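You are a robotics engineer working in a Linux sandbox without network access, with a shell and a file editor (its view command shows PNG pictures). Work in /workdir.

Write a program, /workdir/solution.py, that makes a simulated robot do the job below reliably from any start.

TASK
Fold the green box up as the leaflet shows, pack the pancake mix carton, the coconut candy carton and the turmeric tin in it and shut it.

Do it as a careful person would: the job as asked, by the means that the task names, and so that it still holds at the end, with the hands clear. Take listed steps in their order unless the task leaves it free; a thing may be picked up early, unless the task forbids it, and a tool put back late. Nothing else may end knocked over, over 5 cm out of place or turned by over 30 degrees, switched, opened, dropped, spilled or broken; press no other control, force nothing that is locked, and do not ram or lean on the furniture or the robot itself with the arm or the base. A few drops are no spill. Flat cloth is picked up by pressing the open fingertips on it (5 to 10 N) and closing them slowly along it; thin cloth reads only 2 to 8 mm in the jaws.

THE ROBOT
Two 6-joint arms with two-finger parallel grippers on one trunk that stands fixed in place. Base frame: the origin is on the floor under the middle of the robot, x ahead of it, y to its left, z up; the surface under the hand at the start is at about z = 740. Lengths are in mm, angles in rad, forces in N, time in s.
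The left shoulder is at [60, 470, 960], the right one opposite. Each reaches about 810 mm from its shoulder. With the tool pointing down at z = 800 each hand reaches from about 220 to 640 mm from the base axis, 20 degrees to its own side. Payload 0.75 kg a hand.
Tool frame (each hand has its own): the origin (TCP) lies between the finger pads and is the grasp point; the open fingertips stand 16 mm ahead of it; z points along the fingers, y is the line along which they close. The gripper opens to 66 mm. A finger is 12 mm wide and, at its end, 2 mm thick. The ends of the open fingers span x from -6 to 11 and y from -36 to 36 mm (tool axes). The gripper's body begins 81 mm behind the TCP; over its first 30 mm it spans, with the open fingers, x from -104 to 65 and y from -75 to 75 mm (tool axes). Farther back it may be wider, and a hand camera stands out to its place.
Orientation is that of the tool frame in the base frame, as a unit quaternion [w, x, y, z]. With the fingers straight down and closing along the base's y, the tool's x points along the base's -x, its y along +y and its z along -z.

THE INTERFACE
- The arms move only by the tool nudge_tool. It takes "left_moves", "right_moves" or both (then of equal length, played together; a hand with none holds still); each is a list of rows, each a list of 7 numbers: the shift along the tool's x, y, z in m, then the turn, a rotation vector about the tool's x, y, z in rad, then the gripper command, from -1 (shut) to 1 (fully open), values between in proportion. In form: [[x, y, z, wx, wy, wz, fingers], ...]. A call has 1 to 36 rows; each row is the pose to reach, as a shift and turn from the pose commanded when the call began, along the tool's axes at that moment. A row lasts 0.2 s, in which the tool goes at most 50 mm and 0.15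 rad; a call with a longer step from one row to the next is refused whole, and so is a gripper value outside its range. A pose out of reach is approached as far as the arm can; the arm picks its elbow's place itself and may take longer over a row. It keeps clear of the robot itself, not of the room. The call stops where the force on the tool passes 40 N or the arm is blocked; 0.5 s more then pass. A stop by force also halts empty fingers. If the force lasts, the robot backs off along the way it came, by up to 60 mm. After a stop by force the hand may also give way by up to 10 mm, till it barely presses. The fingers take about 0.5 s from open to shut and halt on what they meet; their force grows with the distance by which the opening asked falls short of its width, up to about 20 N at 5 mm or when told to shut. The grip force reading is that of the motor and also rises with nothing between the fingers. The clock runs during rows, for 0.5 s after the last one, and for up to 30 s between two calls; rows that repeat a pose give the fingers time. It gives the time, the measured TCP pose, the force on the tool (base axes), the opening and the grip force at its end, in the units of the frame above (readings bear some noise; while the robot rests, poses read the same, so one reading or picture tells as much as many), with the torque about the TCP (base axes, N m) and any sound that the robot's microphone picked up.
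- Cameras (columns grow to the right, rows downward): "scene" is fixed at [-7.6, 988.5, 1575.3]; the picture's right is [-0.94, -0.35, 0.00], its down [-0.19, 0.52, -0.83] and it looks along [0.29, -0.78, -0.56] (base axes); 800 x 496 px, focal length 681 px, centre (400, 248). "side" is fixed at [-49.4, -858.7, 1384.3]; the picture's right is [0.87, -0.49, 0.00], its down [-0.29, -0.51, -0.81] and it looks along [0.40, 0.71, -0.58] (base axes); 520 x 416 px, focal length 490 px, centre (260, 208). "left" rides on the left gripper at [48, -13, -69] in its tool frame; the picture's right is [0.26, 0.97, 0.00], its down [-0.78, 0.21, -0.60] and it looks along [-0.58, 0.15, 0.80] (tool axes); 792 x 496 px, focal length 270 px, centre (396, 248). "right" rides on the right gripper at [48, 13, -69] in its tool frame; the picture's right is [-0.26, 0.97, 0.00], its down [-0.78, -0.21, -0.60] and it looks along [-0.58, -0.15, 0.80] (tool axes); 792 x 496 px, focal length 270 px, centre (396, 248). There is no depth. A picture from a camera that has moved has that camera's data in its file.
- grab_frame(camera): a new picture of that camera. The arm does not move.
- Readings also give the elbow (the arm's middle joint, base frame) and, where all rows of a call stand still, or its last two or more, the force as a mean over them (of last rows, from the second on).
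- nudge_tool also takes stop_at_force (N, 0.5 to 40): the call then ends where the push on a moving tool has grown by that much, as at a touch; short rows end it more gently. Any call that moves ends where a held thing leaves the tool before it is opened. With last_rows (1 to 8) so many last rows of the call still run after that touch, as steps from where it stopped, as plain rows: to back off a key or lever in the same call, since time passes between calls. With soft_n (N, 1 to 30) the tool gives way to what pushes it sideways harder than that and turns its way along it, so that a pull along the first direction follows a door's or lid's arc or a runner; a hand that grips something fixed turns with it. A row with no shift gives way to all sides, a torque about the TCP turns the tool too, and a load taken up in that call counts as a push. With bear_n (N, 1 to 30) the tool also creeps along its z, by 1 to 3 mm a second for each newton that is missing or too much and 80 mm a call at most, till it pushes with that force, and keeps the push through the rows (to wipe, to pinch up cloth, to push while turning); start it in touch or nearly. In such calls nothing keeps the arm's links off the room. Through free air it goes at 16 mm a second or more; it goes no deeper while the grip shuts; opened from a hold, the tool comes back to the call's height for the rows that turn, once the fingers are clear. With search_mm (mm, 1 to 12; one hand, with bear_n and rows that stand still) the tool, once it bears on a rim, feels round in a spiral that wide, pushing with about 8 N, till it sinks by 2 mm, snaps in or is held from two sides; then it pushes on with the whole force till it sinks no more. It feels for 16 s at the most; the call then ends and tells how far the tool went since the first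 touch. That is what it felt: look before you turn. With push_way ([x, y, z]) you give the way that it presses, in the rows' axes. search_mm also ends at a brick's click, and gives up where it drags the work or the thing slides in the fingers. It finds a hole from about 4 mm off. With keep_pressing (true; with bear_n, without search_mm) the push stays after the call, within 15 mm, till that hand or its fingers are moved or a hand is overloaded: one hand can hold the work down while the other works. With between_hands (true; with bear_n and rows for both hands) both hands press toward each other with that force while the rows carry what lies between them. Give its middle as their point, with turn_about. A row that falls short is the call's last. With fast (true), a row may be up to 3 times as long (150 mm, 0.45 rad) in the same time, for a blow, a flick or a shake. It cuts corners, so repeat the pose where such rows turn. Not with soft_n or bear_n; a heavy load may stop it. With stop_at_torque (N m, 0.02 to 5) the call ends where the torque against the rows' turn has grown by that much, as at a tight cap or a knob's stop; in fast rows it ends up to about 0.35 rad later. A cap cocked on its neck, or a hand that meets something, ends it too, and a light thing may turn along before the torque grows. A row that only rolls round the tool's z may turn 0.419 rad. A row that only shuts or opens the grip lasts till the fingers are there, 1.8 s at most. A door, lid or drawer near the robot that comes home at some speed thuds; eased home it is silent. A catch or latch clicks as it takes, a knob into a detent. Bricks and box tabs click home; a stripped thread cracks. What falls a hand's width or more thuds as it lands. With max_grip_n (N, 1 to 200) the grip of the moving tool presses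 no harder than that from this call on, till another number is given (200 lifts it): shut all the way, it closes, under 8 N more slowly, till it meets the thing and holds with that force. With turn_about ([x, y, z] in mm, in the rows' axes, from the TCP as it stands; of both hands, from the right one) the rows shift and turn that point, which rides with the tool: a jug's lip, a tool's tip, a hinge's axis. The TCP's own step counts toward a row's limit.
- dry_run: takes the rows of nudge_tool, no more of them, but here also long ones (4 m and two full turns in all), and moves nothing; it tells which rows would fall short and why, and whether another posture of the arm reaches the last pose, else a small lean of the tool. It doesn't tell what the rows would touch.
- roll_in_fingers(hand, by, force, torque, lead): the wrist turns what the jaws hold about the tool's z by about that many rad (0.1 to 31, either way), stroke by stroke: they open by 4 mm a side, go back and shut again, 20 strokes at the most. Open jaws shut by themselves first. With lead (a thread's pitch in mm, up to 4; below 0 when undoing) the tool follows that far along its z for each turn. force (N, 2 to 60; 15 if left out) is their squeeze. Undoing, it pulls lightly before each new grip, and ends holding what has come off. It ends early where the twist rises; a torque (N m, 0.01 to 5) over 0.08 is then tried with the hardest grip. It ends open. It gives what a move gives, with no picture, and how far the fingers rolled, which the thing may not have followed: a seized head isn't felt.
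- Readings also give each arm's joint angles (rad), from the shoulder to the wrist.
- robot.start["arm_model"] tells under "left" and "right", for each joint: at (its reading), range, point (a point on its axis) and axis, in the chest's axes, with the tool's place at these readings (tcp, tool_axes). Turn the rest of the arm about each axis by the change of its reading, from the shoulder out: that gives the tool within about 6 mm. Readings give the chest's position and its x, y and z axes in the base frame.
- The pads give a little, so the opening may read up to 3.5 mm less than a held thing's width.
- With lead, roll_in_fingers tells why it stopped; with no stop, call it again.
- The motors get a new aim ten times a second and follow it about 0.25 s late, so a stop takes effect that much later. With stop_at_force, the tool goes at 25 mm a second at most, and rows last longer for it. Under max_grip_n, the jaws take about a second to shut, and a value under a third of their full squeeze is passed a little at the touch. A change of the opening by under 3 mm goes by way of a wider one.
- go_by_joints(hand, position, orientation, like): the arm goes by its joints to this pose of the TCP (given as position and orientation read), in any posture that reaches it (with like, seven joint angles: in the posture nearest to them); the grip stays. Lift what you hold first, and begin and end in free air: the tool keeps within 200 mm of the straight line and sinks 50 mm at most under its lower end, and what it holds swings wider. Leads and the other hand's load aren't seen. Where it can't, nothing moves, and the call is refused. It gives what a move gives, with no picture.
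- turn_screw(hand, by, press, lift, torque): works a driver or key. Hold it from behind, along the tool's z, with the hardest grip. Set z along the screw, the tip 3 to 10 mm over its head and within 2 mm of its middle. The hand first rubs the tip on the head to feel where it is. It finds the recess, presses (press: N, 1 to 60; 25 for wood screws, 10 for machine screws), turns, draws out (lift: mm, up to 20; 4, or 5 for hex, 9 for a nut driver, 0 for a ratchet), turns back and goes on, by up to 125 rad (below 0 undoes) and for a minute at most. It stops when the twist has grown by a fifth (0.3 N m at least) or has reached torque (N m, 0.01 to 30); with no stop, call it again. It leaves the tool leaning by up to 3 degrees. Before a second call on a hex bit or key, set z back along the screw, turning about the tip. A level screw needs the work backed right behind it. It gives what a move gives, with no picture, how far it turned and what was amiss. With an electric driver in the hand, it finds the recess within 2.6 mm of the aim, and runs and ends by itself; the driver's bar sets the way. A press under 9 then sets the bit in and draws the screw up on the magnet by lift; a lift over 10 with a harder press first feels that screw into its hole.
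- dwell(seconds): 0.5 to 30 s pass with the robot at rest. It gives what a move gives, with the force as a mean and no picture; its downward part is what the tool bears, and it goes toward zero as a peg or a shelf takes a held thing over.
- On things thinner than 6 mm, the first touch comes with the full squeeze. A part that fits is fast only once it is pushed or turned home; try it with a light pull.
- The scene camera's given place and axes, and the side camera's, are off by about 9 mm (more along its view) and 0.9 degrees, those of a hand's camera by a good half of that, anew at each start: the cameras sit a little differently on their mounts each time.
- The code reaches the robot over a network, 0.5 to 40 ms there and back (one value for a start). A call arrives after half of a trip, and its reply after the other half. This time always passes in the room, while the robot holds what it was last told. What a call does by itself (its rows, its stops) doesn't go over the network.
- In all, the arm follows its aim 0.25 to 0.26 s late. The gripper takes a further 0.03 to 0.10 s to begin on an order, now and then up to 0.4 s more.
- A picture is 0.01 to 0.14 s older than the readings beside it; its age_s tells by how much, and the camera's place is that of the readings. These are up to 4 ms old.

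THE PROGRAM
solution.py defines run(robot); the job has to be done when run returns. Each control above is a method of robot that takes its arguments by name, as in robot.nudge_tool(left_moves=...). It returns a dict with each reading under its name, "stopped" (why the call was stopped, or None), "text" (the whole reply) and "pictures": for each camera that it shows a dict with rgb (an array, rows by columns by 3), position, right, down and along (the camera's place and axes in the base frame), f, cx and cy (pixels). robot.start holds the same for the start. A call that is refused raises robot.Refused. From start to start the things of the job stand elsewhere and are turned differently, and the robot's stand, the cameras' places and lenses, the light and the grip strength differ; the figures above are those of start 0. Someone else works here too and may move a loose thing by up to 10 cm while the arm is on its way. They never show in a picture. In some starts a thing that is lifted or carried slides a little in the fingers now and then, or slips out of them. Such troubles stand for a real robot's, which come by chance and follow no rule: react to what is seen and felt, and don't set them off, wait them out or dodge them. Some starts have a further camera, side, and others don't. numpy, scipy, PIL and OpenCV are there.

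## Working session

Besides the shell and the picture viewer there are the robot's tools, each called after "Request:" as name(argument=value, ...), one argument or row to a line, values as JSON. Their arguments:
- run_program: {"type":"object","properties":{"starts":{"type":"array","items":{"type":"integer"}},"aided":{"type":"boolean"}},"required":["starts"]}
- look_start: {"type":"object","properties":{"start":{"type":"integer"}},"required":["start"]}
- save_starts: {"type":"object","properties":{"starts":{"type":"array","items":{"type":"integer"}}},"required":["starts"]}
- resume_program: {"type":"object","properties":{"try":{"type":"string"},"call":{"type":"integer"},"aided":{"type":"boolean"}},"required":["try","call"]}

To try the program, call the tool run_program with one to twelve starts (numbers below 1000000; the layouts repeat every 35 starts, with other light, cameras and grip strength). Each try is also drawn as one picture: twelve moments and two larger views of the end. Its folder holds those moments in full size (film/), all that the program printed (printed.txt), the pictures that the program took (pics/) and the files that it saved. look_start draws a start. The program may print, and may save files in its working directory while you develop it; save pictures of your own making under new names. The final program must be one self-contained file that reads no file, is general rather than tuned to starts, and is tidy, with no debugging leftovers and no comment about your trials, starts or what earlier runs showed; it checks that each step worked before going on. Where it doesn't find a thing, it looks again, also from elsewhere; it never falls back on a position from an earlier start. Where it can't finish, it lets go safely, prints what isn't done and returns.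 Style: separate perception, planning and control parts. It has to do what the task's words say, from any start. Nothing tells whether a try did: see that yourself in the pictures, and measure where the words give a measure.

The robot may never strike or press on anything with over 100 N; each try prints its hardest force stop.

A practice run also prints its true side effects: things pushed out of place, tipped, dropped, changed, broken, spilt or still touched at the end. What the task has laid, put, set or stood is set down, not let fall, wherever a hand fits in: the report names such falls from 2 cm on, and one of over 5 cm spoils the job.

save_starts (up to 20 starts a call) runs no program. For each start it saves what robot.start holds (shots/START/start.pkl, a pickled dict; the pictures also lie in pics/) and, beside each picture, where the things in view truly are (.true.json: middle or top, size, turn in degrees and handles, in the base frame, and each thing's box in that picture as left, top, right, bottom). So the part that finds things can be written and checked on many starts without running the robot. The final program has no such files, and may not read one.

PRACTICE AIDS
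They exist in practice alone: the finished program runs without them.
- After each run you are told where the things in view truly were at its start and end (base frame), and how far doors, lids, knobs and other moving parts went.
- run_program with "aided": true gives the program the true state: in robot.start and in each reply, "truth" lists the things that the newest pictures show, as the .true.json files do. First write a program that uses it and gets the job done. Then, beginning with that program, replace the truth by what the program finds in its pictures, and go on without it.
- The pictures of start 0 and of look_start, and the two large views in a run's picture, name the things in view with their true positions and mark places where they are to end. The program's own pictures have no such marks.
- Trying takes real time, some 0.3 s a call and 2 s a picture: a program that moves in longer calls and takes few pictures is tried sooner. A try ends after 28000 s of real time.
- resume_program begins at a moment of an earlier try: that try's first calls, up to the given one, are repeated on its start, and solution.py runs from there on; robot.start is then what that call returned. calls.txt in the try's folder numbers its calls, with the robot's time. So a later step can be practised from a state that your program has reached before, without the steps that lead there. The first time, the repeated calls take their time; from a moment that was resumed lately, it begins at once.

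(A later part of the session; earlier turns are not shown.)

```bash
cd /workdir; for s in 41 67; do echo "#### $s"; awk '/== lid/{f=1} f' runs/072_start$s/log.txt | cut -c1-170 | grep -v -E "misfit|plan " | head -75; done
```

```text
#### 41
== lid 10 -1 0 -1 [ 35. -25.  27.] [ 0.11 -0.14 -0.98]
  SEE k61  [-0.2  0.8] -0.1 lid 6:+1
pinched w1.7 [0, 4, 51, 95, 102] [406.  36.] 178 {'left': [[-120.0, 26.0], [-120.0, 26.0]], 'right': [[243.0, 23.0], [245.0, 22.0]]} [[-0.0, 15.0], [1.0, 1.0]]
lifted w1.7 [58, 21, 34, 95, 102] [406.  34.] 178 {'left': [[-120.0, 28.0], [-120.0, 28.0]], 'right': [[51.0, 241.0], [53.0, 242.0]]} [[1.0, 16.0], [4.0, -9.0]]
  SEE k62  [-0.2  0.8] 0.6 back 22:-4 lid 14:+4
rest [22, 14, 48, 95, 102] [406.  34.] 178 {'left': [[-121.0, 27.0], [-121.0, 27.0]], 'right': [[163.0, 223.0], [202.0, 222.0]]} [[0.0, 15.0], [-1.0, -2.0]]
pushed [22, 44, 48, 95, 102] [406.  34.] 178 {'left': [[-121.0, 26.0], [-121.0, 26.0]], 'right': [[40.0, 151.0], [40.0, 151.0]]} [[-0.0, 16.0], [4.0, 1.0]]
backstop [47, 44, 48, 95, 102] [406.  35.] 178 {'left': [[-198.0, 35.0], [-198.0, 35.0]], 'right': [[39.0, 151.0], [39.0, 151.0]]} [[1.0, -3.0], [1.0, 0.0]]
righting [43, 52, 49, 95, 102] [406.  33.] 178 {'left': [[-194.0, 39.0], [-194.0, 39.0]], 'right': [[38.0, 87.0], [38.0, 87.0]]} [[-4.0, 2.0], [1.0, 3.0]]
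righting [42, 39, 49, 95, 102] [406.  32.] 178 {'left': [[-194.0, 39.0], [-194.0, 39.0]], 'right': [[53.0, 49.0], [53.0, 49.0]]} [[-2.0, 2.0], [0.0, 1.0]]
righting [42, 39, 49, 95, 102] [406.  32.] 178 {'left': [[-194.0, 39.0], [-194.0, 39.0]], 'right': [[51.0, 30.0], [51.0, 30.0]]} [[-2.0, 2.0], [1.0, 2.0]]
righting [52, 34, 49, 95, 102] [406.  31.] 178 {'left': [[-195.0, 38.0], [-195.0, 38.0]], 'right': [[32.0, 32.0], [32.0, 32.0]]} [[-5.0, 2.0], [6.0, 2.0]]
righting [75, 23, 49, 95, 102] [406.  31.] 178 {'left': [[-194.0, 38.0], [-194.0, 38.0]], 'right': [[13.0, 38.0], [13.0, 38.0]]} [[-6.0, 4.0], [5.0, 2.0]]
righting [90, 24, 49, 95, 102] [407.  32.] 178 {'left': [[-193.0, 38.0], [-193.0, 38.0]], 'right': [[3.0, 42.0], [3.0, 42.0]]} [[-10.0, 2.0], [13.0, 2.0]]
righting [88, 24, 49, 95, 102] [406.  31.] 178 {'left': [[-194.0, 39.0], [-194.0, 39.0]], 'right': [[5.0, 45.0], [5.0, 45.0]]} [[-3.0, 1.0], [0.0, -0.0]]
righting [88, 24, 49, 95, 102] [405.  29.] 177 {'left': [[-196.0, 39.0], [-196.0, 39.0]], 'right': [[2.0, 58.0], [2.0, 58.0]]} [[-2.0, 0.0], [-1.0, -5.0]]
righting [87, 33, 49, 95, 102] [404.  30.] 177 {'left': [[-194.0, 39.0], [-194.0, 39.0]], 'right': [[-9.0, 79.0], [-2.0, 72.0]]} [[-2.0, 1.0], [1.0, -1.0]]
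righting [90, 38, 49, 95, 102] [404.  30.] 177 {'left': [[-194.0, 39.0], [-194.0, 39.0]], 'right': [[-27.0, 92.0], [-2.0, 68.0]]} [[-1.0, 1.0], [4.0, 1.0]]
righting [90, 47, 49, 95, 102] [404.  30.] 177 {'left': [[-194.0, 39.0], [-194.0, 39.0]], 'right': [[-46.0, 98.0], [-2.0, 67.0]]} [[-2.0, 3.0], [4.0, 1.0]]
righting [90, 61, 49, 95, 102] [404.  30.] 177 {'left': [[-194.0, 39.0], [-194.0, 39.0]], 'right': [[-56.0, 85.0], [-8.0, 59.0]]} [[-3.0, 3.0], [8.0, 8.0]]
righting [90, 70, 49, 95, 102] [404.  30.] 177 {'left': [[-194.0, 39.0], [-194.0, 39.0]], 'right': [[-56.0, 84.0], [-9.0, 58.0]]} [[-4.0, 2.0], [3.0, 12.0]]
left [90, 77, 49, 95, 102] [404.  30.] 177 {'left': [[-253.0, 38.0], [-253.0, 38.0]], 'right': [[-56.0, 82.0], [-9.0, 57.0]]} [[2.0, -3.0], [0.0, 12.0]]
  SEE k63  [-0.9 -0.6] 0.2 lid 77:+3 flap 49:+3
tuck [90, 83, 49, 95, 102] [404.  30.] 177 {'left': [[-190.0, 131.0], [-140.0, 131.0]], 'right': [[-56.0, 81.0], [-10.0, 56.0]]} [[-0.0, 1.0], [-0.0, 11.0]]
tuck [90, 84, 49, 95, 102] [404.  30.] 177 {'left': [[-194.0, 120.0], [-144.0, 125.0]], 'right': [[-56.0, 81.0], [-10.0, 56.0]]} [[3.0, -0.0], [-0.0, 11.0]]
tuck [90, 84, 49, 95, 102] [404.  30.] 177 {'left': [[-197.0, 103.0], [-149.0, 115.0]], 'right': [[-56.0, 81.0], [-10.0, 56.0]]} [[2.0, -1.0], [-1.0, 9.0]]
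tuck [90, 85, 49, 95, 102] [404.  30.] 177 {'left': [[-184.0, 91.0], [-145.0, 113.0]], 'right': [[-56.0, 81.0], [-10.0, 56.0]]} [[3.0, -1.0], [1.0, 12.0]]
tuck [90, 85, 49, 95, 102] [404.  30.] 177 {'left': [[-167.0, 91.0], [-141.0, 118.0]], 'right': [[-56.0, 81.0], [-10.0, 56.0]]} [[2.0, 1.0], [1.0, 12.0]]
tuck [90, 85, 49, 95, 102] [404.  30.] 177 {'left': [[-169.0, 72.0], [-148.0, 100.0]], 'right': [[-56.0, 81.0], [-10.0, 56.0]]} [[1.0, 2.0], [1.0, 13.0]]
tuck [90, 86, 46, 95, 102] [404.  30.] 177 {'left': [[-170.0, 68.0], [-149.0, 89.0]], 'right': [[-56.0, 81.0], [-10.0, 56.0]]} [[0.0, -1.0], [1.0, 12.0]]
shut [90, 86, 42, 95, 102] [404.  30.] 177 {'left': [[-227.0, 73.0], [-162.0, 83.0]], 'right': [[-56.0, 81.0], [-10.0, 56.0]]} [[-2.0, 1.0], [1.0, 13.0]]
shut [90, 86, 42, 95, 102] [404.  30.] 177 {'left': [[-230.0, 58.0], [-164.0, 67.0]], 'right': [[-56.0, 81.0], [-10.0, 56.0]]} [[1.0, 1.0], [1.0, 12.0]]
shut [90, 90, -10, 95, 102] [404.  30.] 177 {'left': [[-229.0, 47.0], [-165.0, 56.0]], 'right': [[-56.0, 81.0], [-9.0, 55.0]]} [[-1.0, 15.0], [2.0, 9.0]]
shut [89, 90, -29, 95, 102] [404.  30.] 177 {'left': [[-230.0, 46.0], [-164.0, 55.0]], 'right': [[-56.0, 81.0], [-9.0, 55.0]]} [[1.0, 15.0], [2.0, 9.0]]
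end [86, 78, -6, 95, 102] [404.  30.] 177 {'left': [[-230.0, 92.0], [-165.0, 101.0]], 'right': [[-55.0, 126.0], [-8.0, 100.0]]} [[0.0, -1.0], [-1.0, -2.0]]
  SEE k64  [-1.4  1.1] -0.2 back 82:-0 lid 59:+1 ~flap -3:+98
STATE t1218 [405.  29.] 177 {'front': 90, 'top': 90, 'inner': 90, 'back': 82, 'lid': 60, 'flap': 95, 'ns': 93, 'nfe': 88, 'nbe': 93, 'nw': 91, 'fs': 95, 'ffe': 88, 'fbe':
== lid 30 1 0 -1 [ 35. -25.  27.] [ 0.1  -0.14 -0.98]
  SEE k65 BAD [  0.2 -62.4] 3.2 lid 83:-7 ~flap 12:+83
Trouble with shutting the box: the box has moved
  SEE k66  [-1.6  0.4] 0.2 back 82:+3 lid 60:-3 ~flap 7:+88
STATE t1247 [394. -85.] 179 {'front': 90, 'top': 90, 'inner': 90, 'back': 85, 'lid': 57, 'flap': 95, 'ns': 93, 'nfe': 88, 'nbe': 93, 'nw': 91, 'fs': 95, 'ffe': 88, 'fbe':
  SEE k67  [-4.3  0.5] 0.5 ~flap 33:+62
  SEE k68 BAD [-9.  13.8] 90.5 ~back 50:+35 ~flap 38:+57
STATE t1280 [ 395. -173.] -90 {'front': 90, 'top': 90, 'inner': 90, 'back': 85, 'lid': 57, 'flap': 95, 'ns': 93, 'nfe': 88, 'nbe': 93, 'nw': 91, 'fs': 95, 'ffe': 88, 'fbe
Trouble with placing the box: the left hand cannot reach [ 302. -169.  857.]
  SEE k69 BAD [-7.9 22.6] 90.5 ~back 50:+35 ~flap 38:+57
STATE t1288 [ 394. -181.] -90 {'front': 90, 'top': 90, 'inner': 90, 'back': 85, 'lid': 57, 'flap': 95, 'ns': 93, 'nfe': 88, 'nbe': 93, 'nw': 91, 'fs': 95, 'ffe': 88, 'fbe
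Trouble with placing the box: the left hand cannot reach [ 300. -178.  857.]
  SEE k70 BAD [-8.1 23.4] 90.6 ~back 50:+35 ~flap 38:+57
STATE t1295 [ 394. -182.] -90 {'front': 90, 'top': 90, 'inner': 90, 'back': 85, 'lid': 57, 'flap': 95, 'ns': 93, 'nfe': 88, 'nbe': 93, 'nw': 91, 'fs': 95, 'ffe': 88, 'fbe
Trouble with shutting the box: no arm posture was found for raising the lid
  SEE k71 BAD [-9.  23.3] 90.4 back 50:+46 lid 55:+13 ~flap 38:+57
STATE t1299 [ 395. -182.] -90 {'front': 90, 'top': 90, 'inner': 90, 'back': 96, 'lid': 68, 'flap': 95, 'ns': 93, 'nfe': 88, 'nbe': 93, 'nw': 91, 'fs': 95, 'ffe': 88, 'fbe
Trouble with pressing the lid home: no arm posture was found for tucking the flap in
  SEE k72 BAD [-9.  22.7] 90.5 back 50:+46 lid 55:+13 ~flap 38:+57
STATE t1310 [ 395. -181.] -90 {'front': 90, 'top': 90, 'inner': 90, 'back': 96, 'lid': 68, 'flap': 95, 'ns': 93, 'nfe': 88, 'nbe': 93, 'nw': 91, 'fs': 95, 'ffe': 88, 'fbe
Trouble with pressing the lid home: no arm posture was found for tucking the flap in
  SEE k73 BAD [-8.9 23.3] 90.5 back 50:+46 lid 55:+14 ~flap 38:+57
STATE t1320 [ 395. -182.] -90 {'front': 90, 'top': 90, 'inner': 90, 'back': 96, 'lid': 68, 'flap': 95, 'ns': 93, 'nfe': 88, 'nbe': 93, 'nw': 91, 'fs': 95, 'ffe': 88, 'fbe
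Traceback (most recent call last):
  File "solution.py", line 2485, in run
    stages[name]()
    ~~~~~~~~~~~~^^
  File "solution.py", line 2476, in shut_box
    raise Failed("the lid does not stay shut")
<run_path>.Failed: the lid does not stay shut

Stopped, since the lid does not stay shut. Not done: shutting the box.
END t1329 164 ['pancake mix carton', 'coconut candy carton', 'turmeric tin']
#### 67
== lid 10 -1 0 -1 [ 35. -25.  27.] [ 0.1  -0.14 -0.98]
  SEE k63  [-0.1 -0.6] 0.1 lid 7:-0
pinched w1.8 [0, 4, 57, 96, 102] [388.  33.] -179 {'left': [[-123.0, 26.0], [-123.0, 26.0]], 'right': [[241.0, 23.0], [242.0, 22.0]]} [[1.0, 16.0], [-1.0, 0.0]]
lifted w1.8 [56, 24, 40, 96, 102] [387.  30.] 180 {'left': [[-125.0, 28.0], [-125.0, 28.0]], 'right': [[52.0, 239.0], [53.0, 240.0]]} [[1.0, 17.0], [4.0, -7.0]]
  SEE k64 BAD [-2.8 -1.5] -0.1 back 20:-11 lid 15:+14 ~flap 48:+13
rest [20, 15, 48, 96, 102] [387.  31.] -179 {'left': [[-125.0, 26.0], [-125.0, 26.0]], 'right': [[155.0, 223.0], [195.0, 226.0]]} [[1.0, 15.0], [-1.0, -1.0]]
pushed [12, 14, 80, 96, 102] [387.  31.] -179 {'left': [[-125.0, 26.0], [-125.0, 26.0]], 'right': [[39.0, 151.0], [39.0, 151.0]]} [[2.0, 15.0], [2.0, 1.0]]
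backstop [12, 14, 62, 96, 102] [387.  32.] -179 {'left': [[-203.0, 36.0], [-203.0, 36.0]], 'right': [[39.0, 151.0], [39.0, 151.0]]} [[1.0, -2.0], [1.0, 1.0]]
righting [12, 14, 62, 96, 102] [387.  30.] 180 {'left': [[-198.0, 37.0], [-198.0, 37.0]], 'right': [[35.0, 87.0], [35.0, 87.0]]} [[-3.0, 3.0], [0.0, 1.0]]
righting [12, 10, 62, 96, 102] [388.  30.] 180 {'left': [[-197.0, 37.0], [-197.0, 37.0]], 'right': [[50.0, 49.0], [50.0, 49.0]]} [[-2.0, 2.0], [0.0, 1.0]]
righting [9, 6, 62, 96, 102] [388.  30.] 180 {'left': [[-197.0, 37.0], [-197.0, 37.0]], 'right': [[50.0, 29.0], [50.0, 29.0]]} [[-3.0, 2.0], [2.0, 1.0]]
righting [9, 6, 62, 96, 102] [388.  29.] 180 {'left': [[-197.0, 37.0], [-197.0, 37.0]], 'right': [[31.0, 32.0], [31.0, 32.0]]} [[-2.0, 1.0], [3.0, 2.0]]
righting [9, 7, 62, 96, 102] [388.  28.] 180 {'left': [[-197.0, 37.0], [-197.0, 37.0]], 'right': [[11.0, 40.0], [11.0, 40.0]]} [[-2.0, 2.0], [2.0, 2.0]]
righting [9, 7, 62, 96, 102] [387.  27.] 180 {'left': [[-198.0, 37.0], [-198.0, 37.0]], 'right': [[-8.0, 46.0], [-8.0, 46.0]]} [[-2.0, 0.0], [2.0, 2.0]]
righting [9, 7, 62, 96, 102] [388.  27.] 180 {'left': [[-198.0, 37.0], [-198.0, 37.0]], 'right': [[-2.0, 46.0], [-2.0, 46.0]]} [[-1.0, 2.0], [-2.0, -2.0]]
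righting [9, 7, 62, 96, 102] [388.  27.] 180 {'left': [[-198.0, 37.0], [-198.0, 37.0]], 'right': [[-3.0, 63.0], [-3.0, 63.0]]} [[-1.0, 2.0], [-1.0, -3.0]]
righting [9, 7, 62, 96, 102] [388.  27.] 180 {'left': [[-198.0, 37.0], [-198.0, 37.0]], 'right': [[-12.0, 79.0], [-4.0, 72.0]]} [[-1.0, 1.0], [1.0, -2.0]]
righting [9, 7, 62, 96, 102] [388.  27.] 180 {'left': [[-197.0, 37.0], [-197.0, 37.0]], 'right': [[-28.0, 92.0], [-4.0, 69.0]]} [[-1.0, 1.0], [-0.0, -2.0]]
righting [9, 7, 62, 96, 102] [388.  27.] 180 {'left': [[-197.0, 37.0], [-197.0, 37.0]], 'right': [[-47.0, 99.0], [-3.0, 68.0]]} [[-2.0, 1.0], [2.0, 0.0]]
righting [9, 7, 62, 96, 102] [388.  27.] 180 {'left': [[-197.0, 37.0], [-197.0, 37.0]], 'right': [[-55.0, 81.0], [-7.0, 55.0]]} [[-1.0, 2.0], [2.0, 0.0]]
righting [9, 7, 62, 96, 102] [388.  27.] 180 {'left': [[-197.0, 37.0], [-197.0, 37.0]], 'right': [[-53.0, 70.0], [-5.0, 45.0]]} [[-0.0, 0.0], [2.0, 1.0]]
left [9, 7, 62, 96, 102] [388.  27.] 180 {'left': [[-259.0, 36.0], [-259.0, 36.0]], 'right': [[-53.0, 69.0], [-6.0, 45.0]]} [[1.0, -2.0], [1.0, 1.0]]
  SEE k65 BAD [ 0.1 -6.5] 0.6 ~back 9:+79 lid 7:+77 flap 62:-14
tuck [9, 7, 62, 96, 102] [388.  27.] 180 {'left': [[-198.0, 128.0], [-149.0, 128.0]], 'right': [[-54.0, 68.0], [-6.0, 44.0]]} [[-0.0, 1.0], [1.0, -0.0]]
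tuck [9, 7, 62, 96, 102] [388.  27.] 180 {'left': [[-201.0, 119.0], [-152.0, 124.0]], 'right': [[-54.0, 68.0], [-6.0, 43.0]]} [[4.0, -1.0], [1.0, 0.0]]
tuck [9, 7, 62, 96, 102] [388.  27.] 180 {'left': [[-205.0, 101.0], [-157.0, 113.0]], 'right': [[-54.0, 68.0], [-6.0, 43.0]]} [[2.0, -0.0], [1.0, 0.0]]
tuck [9, 7, 62, 96, 102] [388.  27.] 180 {'left': [[-193.0, 90.0], [-155.0, 112.0]], 'right': [[-54.0, 68.0], [-6.0, 43.0]]} [[2.0, -2.0], [1.0, 1.0]]
tuck [9, 7, 62, 96, 102] [388.  27.] 180 {'left': [[-177.0, 88.0], [-152.0, 113.0]], 'right': [[-53.0, 67.0], [-6.0, 43.0]]} [[-0.0, 1.0], [1.0, 1.0]]
tuck [9, 7, 62, 96, 102] [388.  27.] 180 {'left': [[-180.0, 68.0], [-158.0, 96.0]], 'right': [[-53.0, 67.0], [-5.0, 42.0]]} [[1.0, 1.0], [-0.0, 0.0]]
tuck [9, 7, 62, 96, 102] [388.  27.] 180 {'left': [[-181.0, 65.0], [-159.0, 85.0]], 'right': [[-53.0, 67.0], [-5.0, 42.0]]} [[0.0, -2.0], [1.0, -0.0]]
shut [9, 7, 62, 96, 102] [388.  27.] 180 {'left': [[-233.0, 73.0], [-169.0, 82.0]], 'right': [[-53.0, 67.0], [-5.0, 42.0]]} [[-2.0, -0.0], [1.0, 0.0]]
shut [9, 7, 62, 96, 102] [388.  27.] 180 {'left': [[-238.0, 57.0], [-175.0, 65.0]], 'right': [[-53.0, 67.0], [-6.0, 42.0]]} [[2.0, 1.0], [0.0, 1.0]]
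shut [9, 7, 62, 96, 102] [388.  27.] 180 {'left': [[-241.0, 36.0], [-177.0, 43.0]], 'right': [[-53.0, 66.0], [-6.0, 42.0]]} [[0.0, 2.0], [1.0, 0.0]]
shut [9, 7, 62, 96, 102] [388.  27.] 180 {'left': [[-243.0, 31.0], [-180.0, 39.0]], 'right': [[-53.0, 66.0], [-6.0, 42.0]]} [[1.0, 1.0], [1.0, 0.0]]
end [9, 7, 62, 96, 102] [388.  27.] 180 {'left': [[-237.0, 91.0], [-173.0, 100.0]], 'right': [[-55.0, 122.0], [-8.0, 97.0]]} [[-1.0, -2.0], [-0.0, -1.0]]
  SEE k66 BAD [-1.5 -0.1] 0.6 back 9:-6 lid 7:+8 ~flap 62:-10
STATE t1215 [390.  27.] -180 {'front': 89, 'top': 90, 'inner': 90, 'back': 3, 'lid': 15, 'flap': 52, 'ns': 91, 'nfe': 86, 'nbe': 88, 'nw': 98, 'fs': 97, 'ffe': 89, 'fbe':
== lid 10 -1 0 -1 [ 35. -25.  27.] [ 0.1  -0.14 -0.98]
  SEE k67 BAD [-1.1  0. ] 0.6 lid 7:+8 ~flap 62:-10
pinched w0.0 [9, 7, 62, 96, 102] [388.  27.] 180 {'left': [[-118.0, 26.0], [-118.0, 26.0]], 'right': [[251.0, 18.0], [251.0, 18.0]]} [[-0.0, 17.0], [-1.0, 1.0]]
lifted w0.0 [15, 7, 62, 96, 102] [388.  27.] 180 {'left': [[-118.0, 26.0], [-118.0, 26.0]], 'right': [[60.0, 248.0], [60.0, 248.0]]} [[-0.0, 17.0], [3.0, -1.0]]
  SEE k68 BAD [-2.7 -4. ] 0.7 back 15:-12 lid 14:+15 ~flap 62:-10
rest [15, 14, 62, 96, 102] [388.  27.] 180 {'left': [[-118.0, 26.0], [-118.0, 26.0]], 'right': [[168.0, 224.0], [208.0, 220.0]]} [[0.0, 16.0], [-1.0, -3.0]]
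pushed [15, 53, 62, 96, 102] [387.  27.] 180 {'left': [[-118.0, 26.0], [-118.0, 26.0]], 'right': [[37.0, 151.0], [37.0, 151.0]]} [[-0.0, 17.0], [3.0, 0.0]]
backstop [41, 52, 62, 96, 102] [388.  27.] 180 {'left': [[-206.0, 36.0], [-206.0, 36.0]], 'right': [[35.0, 150.0], [35.0, 150.0]]} [[-0.0, 1.0], [2.0, 1.0]]
righting [38, 62, 61, 96, 102] [388.  28.] 180 {'left': [[-197.0, 37.0], [-197.0, 37.0]], 'right': [[35.0, 86.0], [35.0, 86.0]]} [[-2.0, 3.0], [1.0, 2.0]]
righting [36, 48, 61, 96, 102] [388.  28.] 180 {'left': [[-197.0, 37.0], [-197.0, 37.0]], 'right': [[49.0, 49.0], [49.0, 49.0]]} [[-1.0, 1.0], [-0.0, 1.0]]
righting [36, 47, 61, 96, 102] [388.  28.] 180 {'left': [[-197.0, 37.0], [-197.0, 37.0]], 'right': [[50.0, 29.0], [50.0, 29.0]]} [[-2.0, 1.0], [3.0, 2.0]]
righting [48, 38, 61, 96, 102] [388.  28.] 180 {'left': [[-197.0, 37.0], [-197.0, 37.0]], 'right': [[35.0, 33.0], [35.0, 33.0]]} [[-5.0, 3.0], [7.0, 4.0]]
righting [69, 25, 61, 96, 102] [388.  28.] 180 {'left': [[-197.0, 37.0], [-197.0, 37.0]], 'right': [[16.0, 37.0], [16.0, 37.0]]} [[-4.0, 1.0], [6.0, 1.0]]
righting [90, 26, 61, 96, 102] [388.  28.] -179 {'left': [[-197.0, 37.0], [-197.0, 37.0]], 'right': [[1.0, 42.0], [1.0, 42.0]]} [[-9.0, 3.0], [10.0, 4.0]]
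righting [90, 26, 61, 96, 102] [386.  28.] 179 {'left': [[-197.0, 36.0], [-197.0, 36.0]], 'right': [[2.0, 43.0], [2.0, 43.0]]} [[-4.0, 3.0], [-0.0, -3.0]]
righting [89, 27, 61, 96, 102] [386.  27.] 179 {'left': [[-198.0, 37.0], [-198.0, 37.0]], 'right': [[1.0, 56.0], [1.0, 56.0]]} [[-3.0, 1.0], [-0.0, -3.0]]
righting [85, 36, 61, 96, 102] [386.  28.] 179 {'left': [[-197.0, 37.0], [-197.0, 37.0]], 'right': [[-7.0, 76.0], [-0.0, 69.0]]} [[-2.0, 1.0], [1.0, -2.0]]
righting [88, 40, 61, 96, 102] [386.  28.] 179 {'left': [[-197.0, 37.0], [-197.0, 37.0]], 'right': [[-25.0, 90.0], [-1.0, 66.0]]} [[-1.0, 0.0], [1.0, -2.0]]
righting [90, 46, 61, 96, 102] [386.  28.] 179 {'left': [[-197.0, 37.0], [-197.0, 37.0]], 'right': [[-43.0, 98.0], [1.0, 67.0]]} [[-2.0, 1.0], [2.0, 1.0]]
righting [90, 61, 61, 96, 102] [386.  28.] 179 {'left': [[-197.0, 37.0], [-197.0, 37.0]], 'right': [[-53.0, 84.0], [-6.0, 58.0]]} [[-3.0, 1.0], [4.0, 3.0]]
righting [90, 61, 61, 96, 102] [386.  28.] 179 {'left': [[-197.0, 37.0], [-197.0, 37.0]], 'right': [[-53.0, 83.0], [-6.0, 57.0]]} [[-3.0, 0.0], [5.0, 13.0]]
left [90, 61, 61, 96, 102] [386.  28.] 179 {'left': [[-258.0, 36.0], [-258.0, 36.0]], 'right': [[-53.0, 83.0], [-6.0, 58.0]]} [[1.0, -2.0], [4.0, 13.0]]
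  SEE k69  [-1.2 -2.1] 0.5 lid 61:+3 flap 61:+9
tuck [90, 61, 61, 96, 102] [386.  29.] 179 {'left': [[-188.0, 136.0], [-139.0, 134.0]], 'right': [[-52.0, 83.0], [-6.0, 57.0]]} [[0.0, 1.0], [3.0, 14.0]]
tuck [90, 63, 61, 96, 102] [386.  29.] 179 {'left': [[-194.0, 122.0], [-144.0, 127.0]], 'right': [[-53.0, 83.0], [-6.0, 57.0]]} [[3.0, -0.0], [1.0, 13.0]]
tuck [90, 67, 61, 96, 102] [386.  29.] 179 {'left': [[-197.0, 105.0], [-148.0, 117.0]], 'right': [[-53.0, 83.0], [-6.0, 57.0]]} [[3.0, -0.0], [0.0, 12.0]]
tuck [90, 68, 84, 96, 102] [386.  29.] 179 {'left': [[-187.0, 93.0], [-149.0, 115.0]], 'right': [[-53.0, 83.0], [-6.0, 57.0]]} [[1.0, -2.0], [1.0, 14.0]]
tuck [90, 69, 110, 96, 102] [386.  29.] 179 {'left': [[-174.0, 89.0], [-148.0, 115.0]], 'right': [[-53.0, 83.0], [-6.0, 57.0]]} [[-2.0, 2.0], [3.0, 14.0]]
tuck [90, 75, 114, 96, 102] [386.  29.] 179 {'left': [[-174.0, 70.0], [-153.0, 97.0]], 'right': [[-53.0, 82.0], [-6.0, 57.0]]} [[-2.0, 2.0], [2.0, 11.0]]
tuck [89, 80, 111, 96, 102] [386.  29.] 179 {'left': [[-177.0, 64.0], [-155.0, 84.0]], 'right': [[-52.0, 82.0], [-5.0, 56.0]]} [[-3.0, -0.0], [2.0, 11.0]]
shut [89, 82, 94, 96, 102] [386.  29.] 179 {'left': [[-227.0, 71.0], [-162.0, 81.0]], 'right': [[-52.0, 82.0], [-6.0, 56.0]]} [[-3.0, 1.0], [1.0, 12.0]]
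shut [89, 87, 92, 96, 102] [386.  29.] 179 {'left': [[-232.0, 58.0], [-166.0, 68.0]], 'right': [[-52.0, 81.0], [-6.0, 55.0]]} [[1.0, 5.0], [2.0, 11.0]]
shut [87, 88, 90, 96, 102] [386.  29.] 179 {'left': [[-230.0, 57.0], [-165.0, 67.0]], 'right': [[-52.0, 81.0], [-4.0, 55.0]]} [[-5.0, 23.0], [7.0, 17.0]]
shut [87, 89, 90, 96, 102] [386.  29.] 179 {'left': [[-230.0, 56.0], [-165.0, 66.0]], 'right': [[-51.0, 81.0], [-4.0, 55.0]]} [[-8.0, 35.0], [4.0, 14.0]]
end [87, 88, 90, 96, 101] [387.  28.] 179 {'left': [[-232.0, 92.0], [-166.0, 101.0]], 'right': [[-53.0, 119.0], [-5.0, 94.0]]} [[-0.0, -1.0], [0.0, -1.0]]
  SEE k70  [-1.8 -1. ] 0.4 back 87:+2 lid 88:-1
STATE t1325 [389.  29.] 179 {'front': 89, 'top': 90, 'inner': 90, 'back': 89, 'lid': 87, 'flap': 90, 'ns': 91, 'nfe': 86, 'nbe': 88, 'nw': 98, 'fs': 97, 'ffe': 89, 'fbe':
The box is folded, packed and shut.
```

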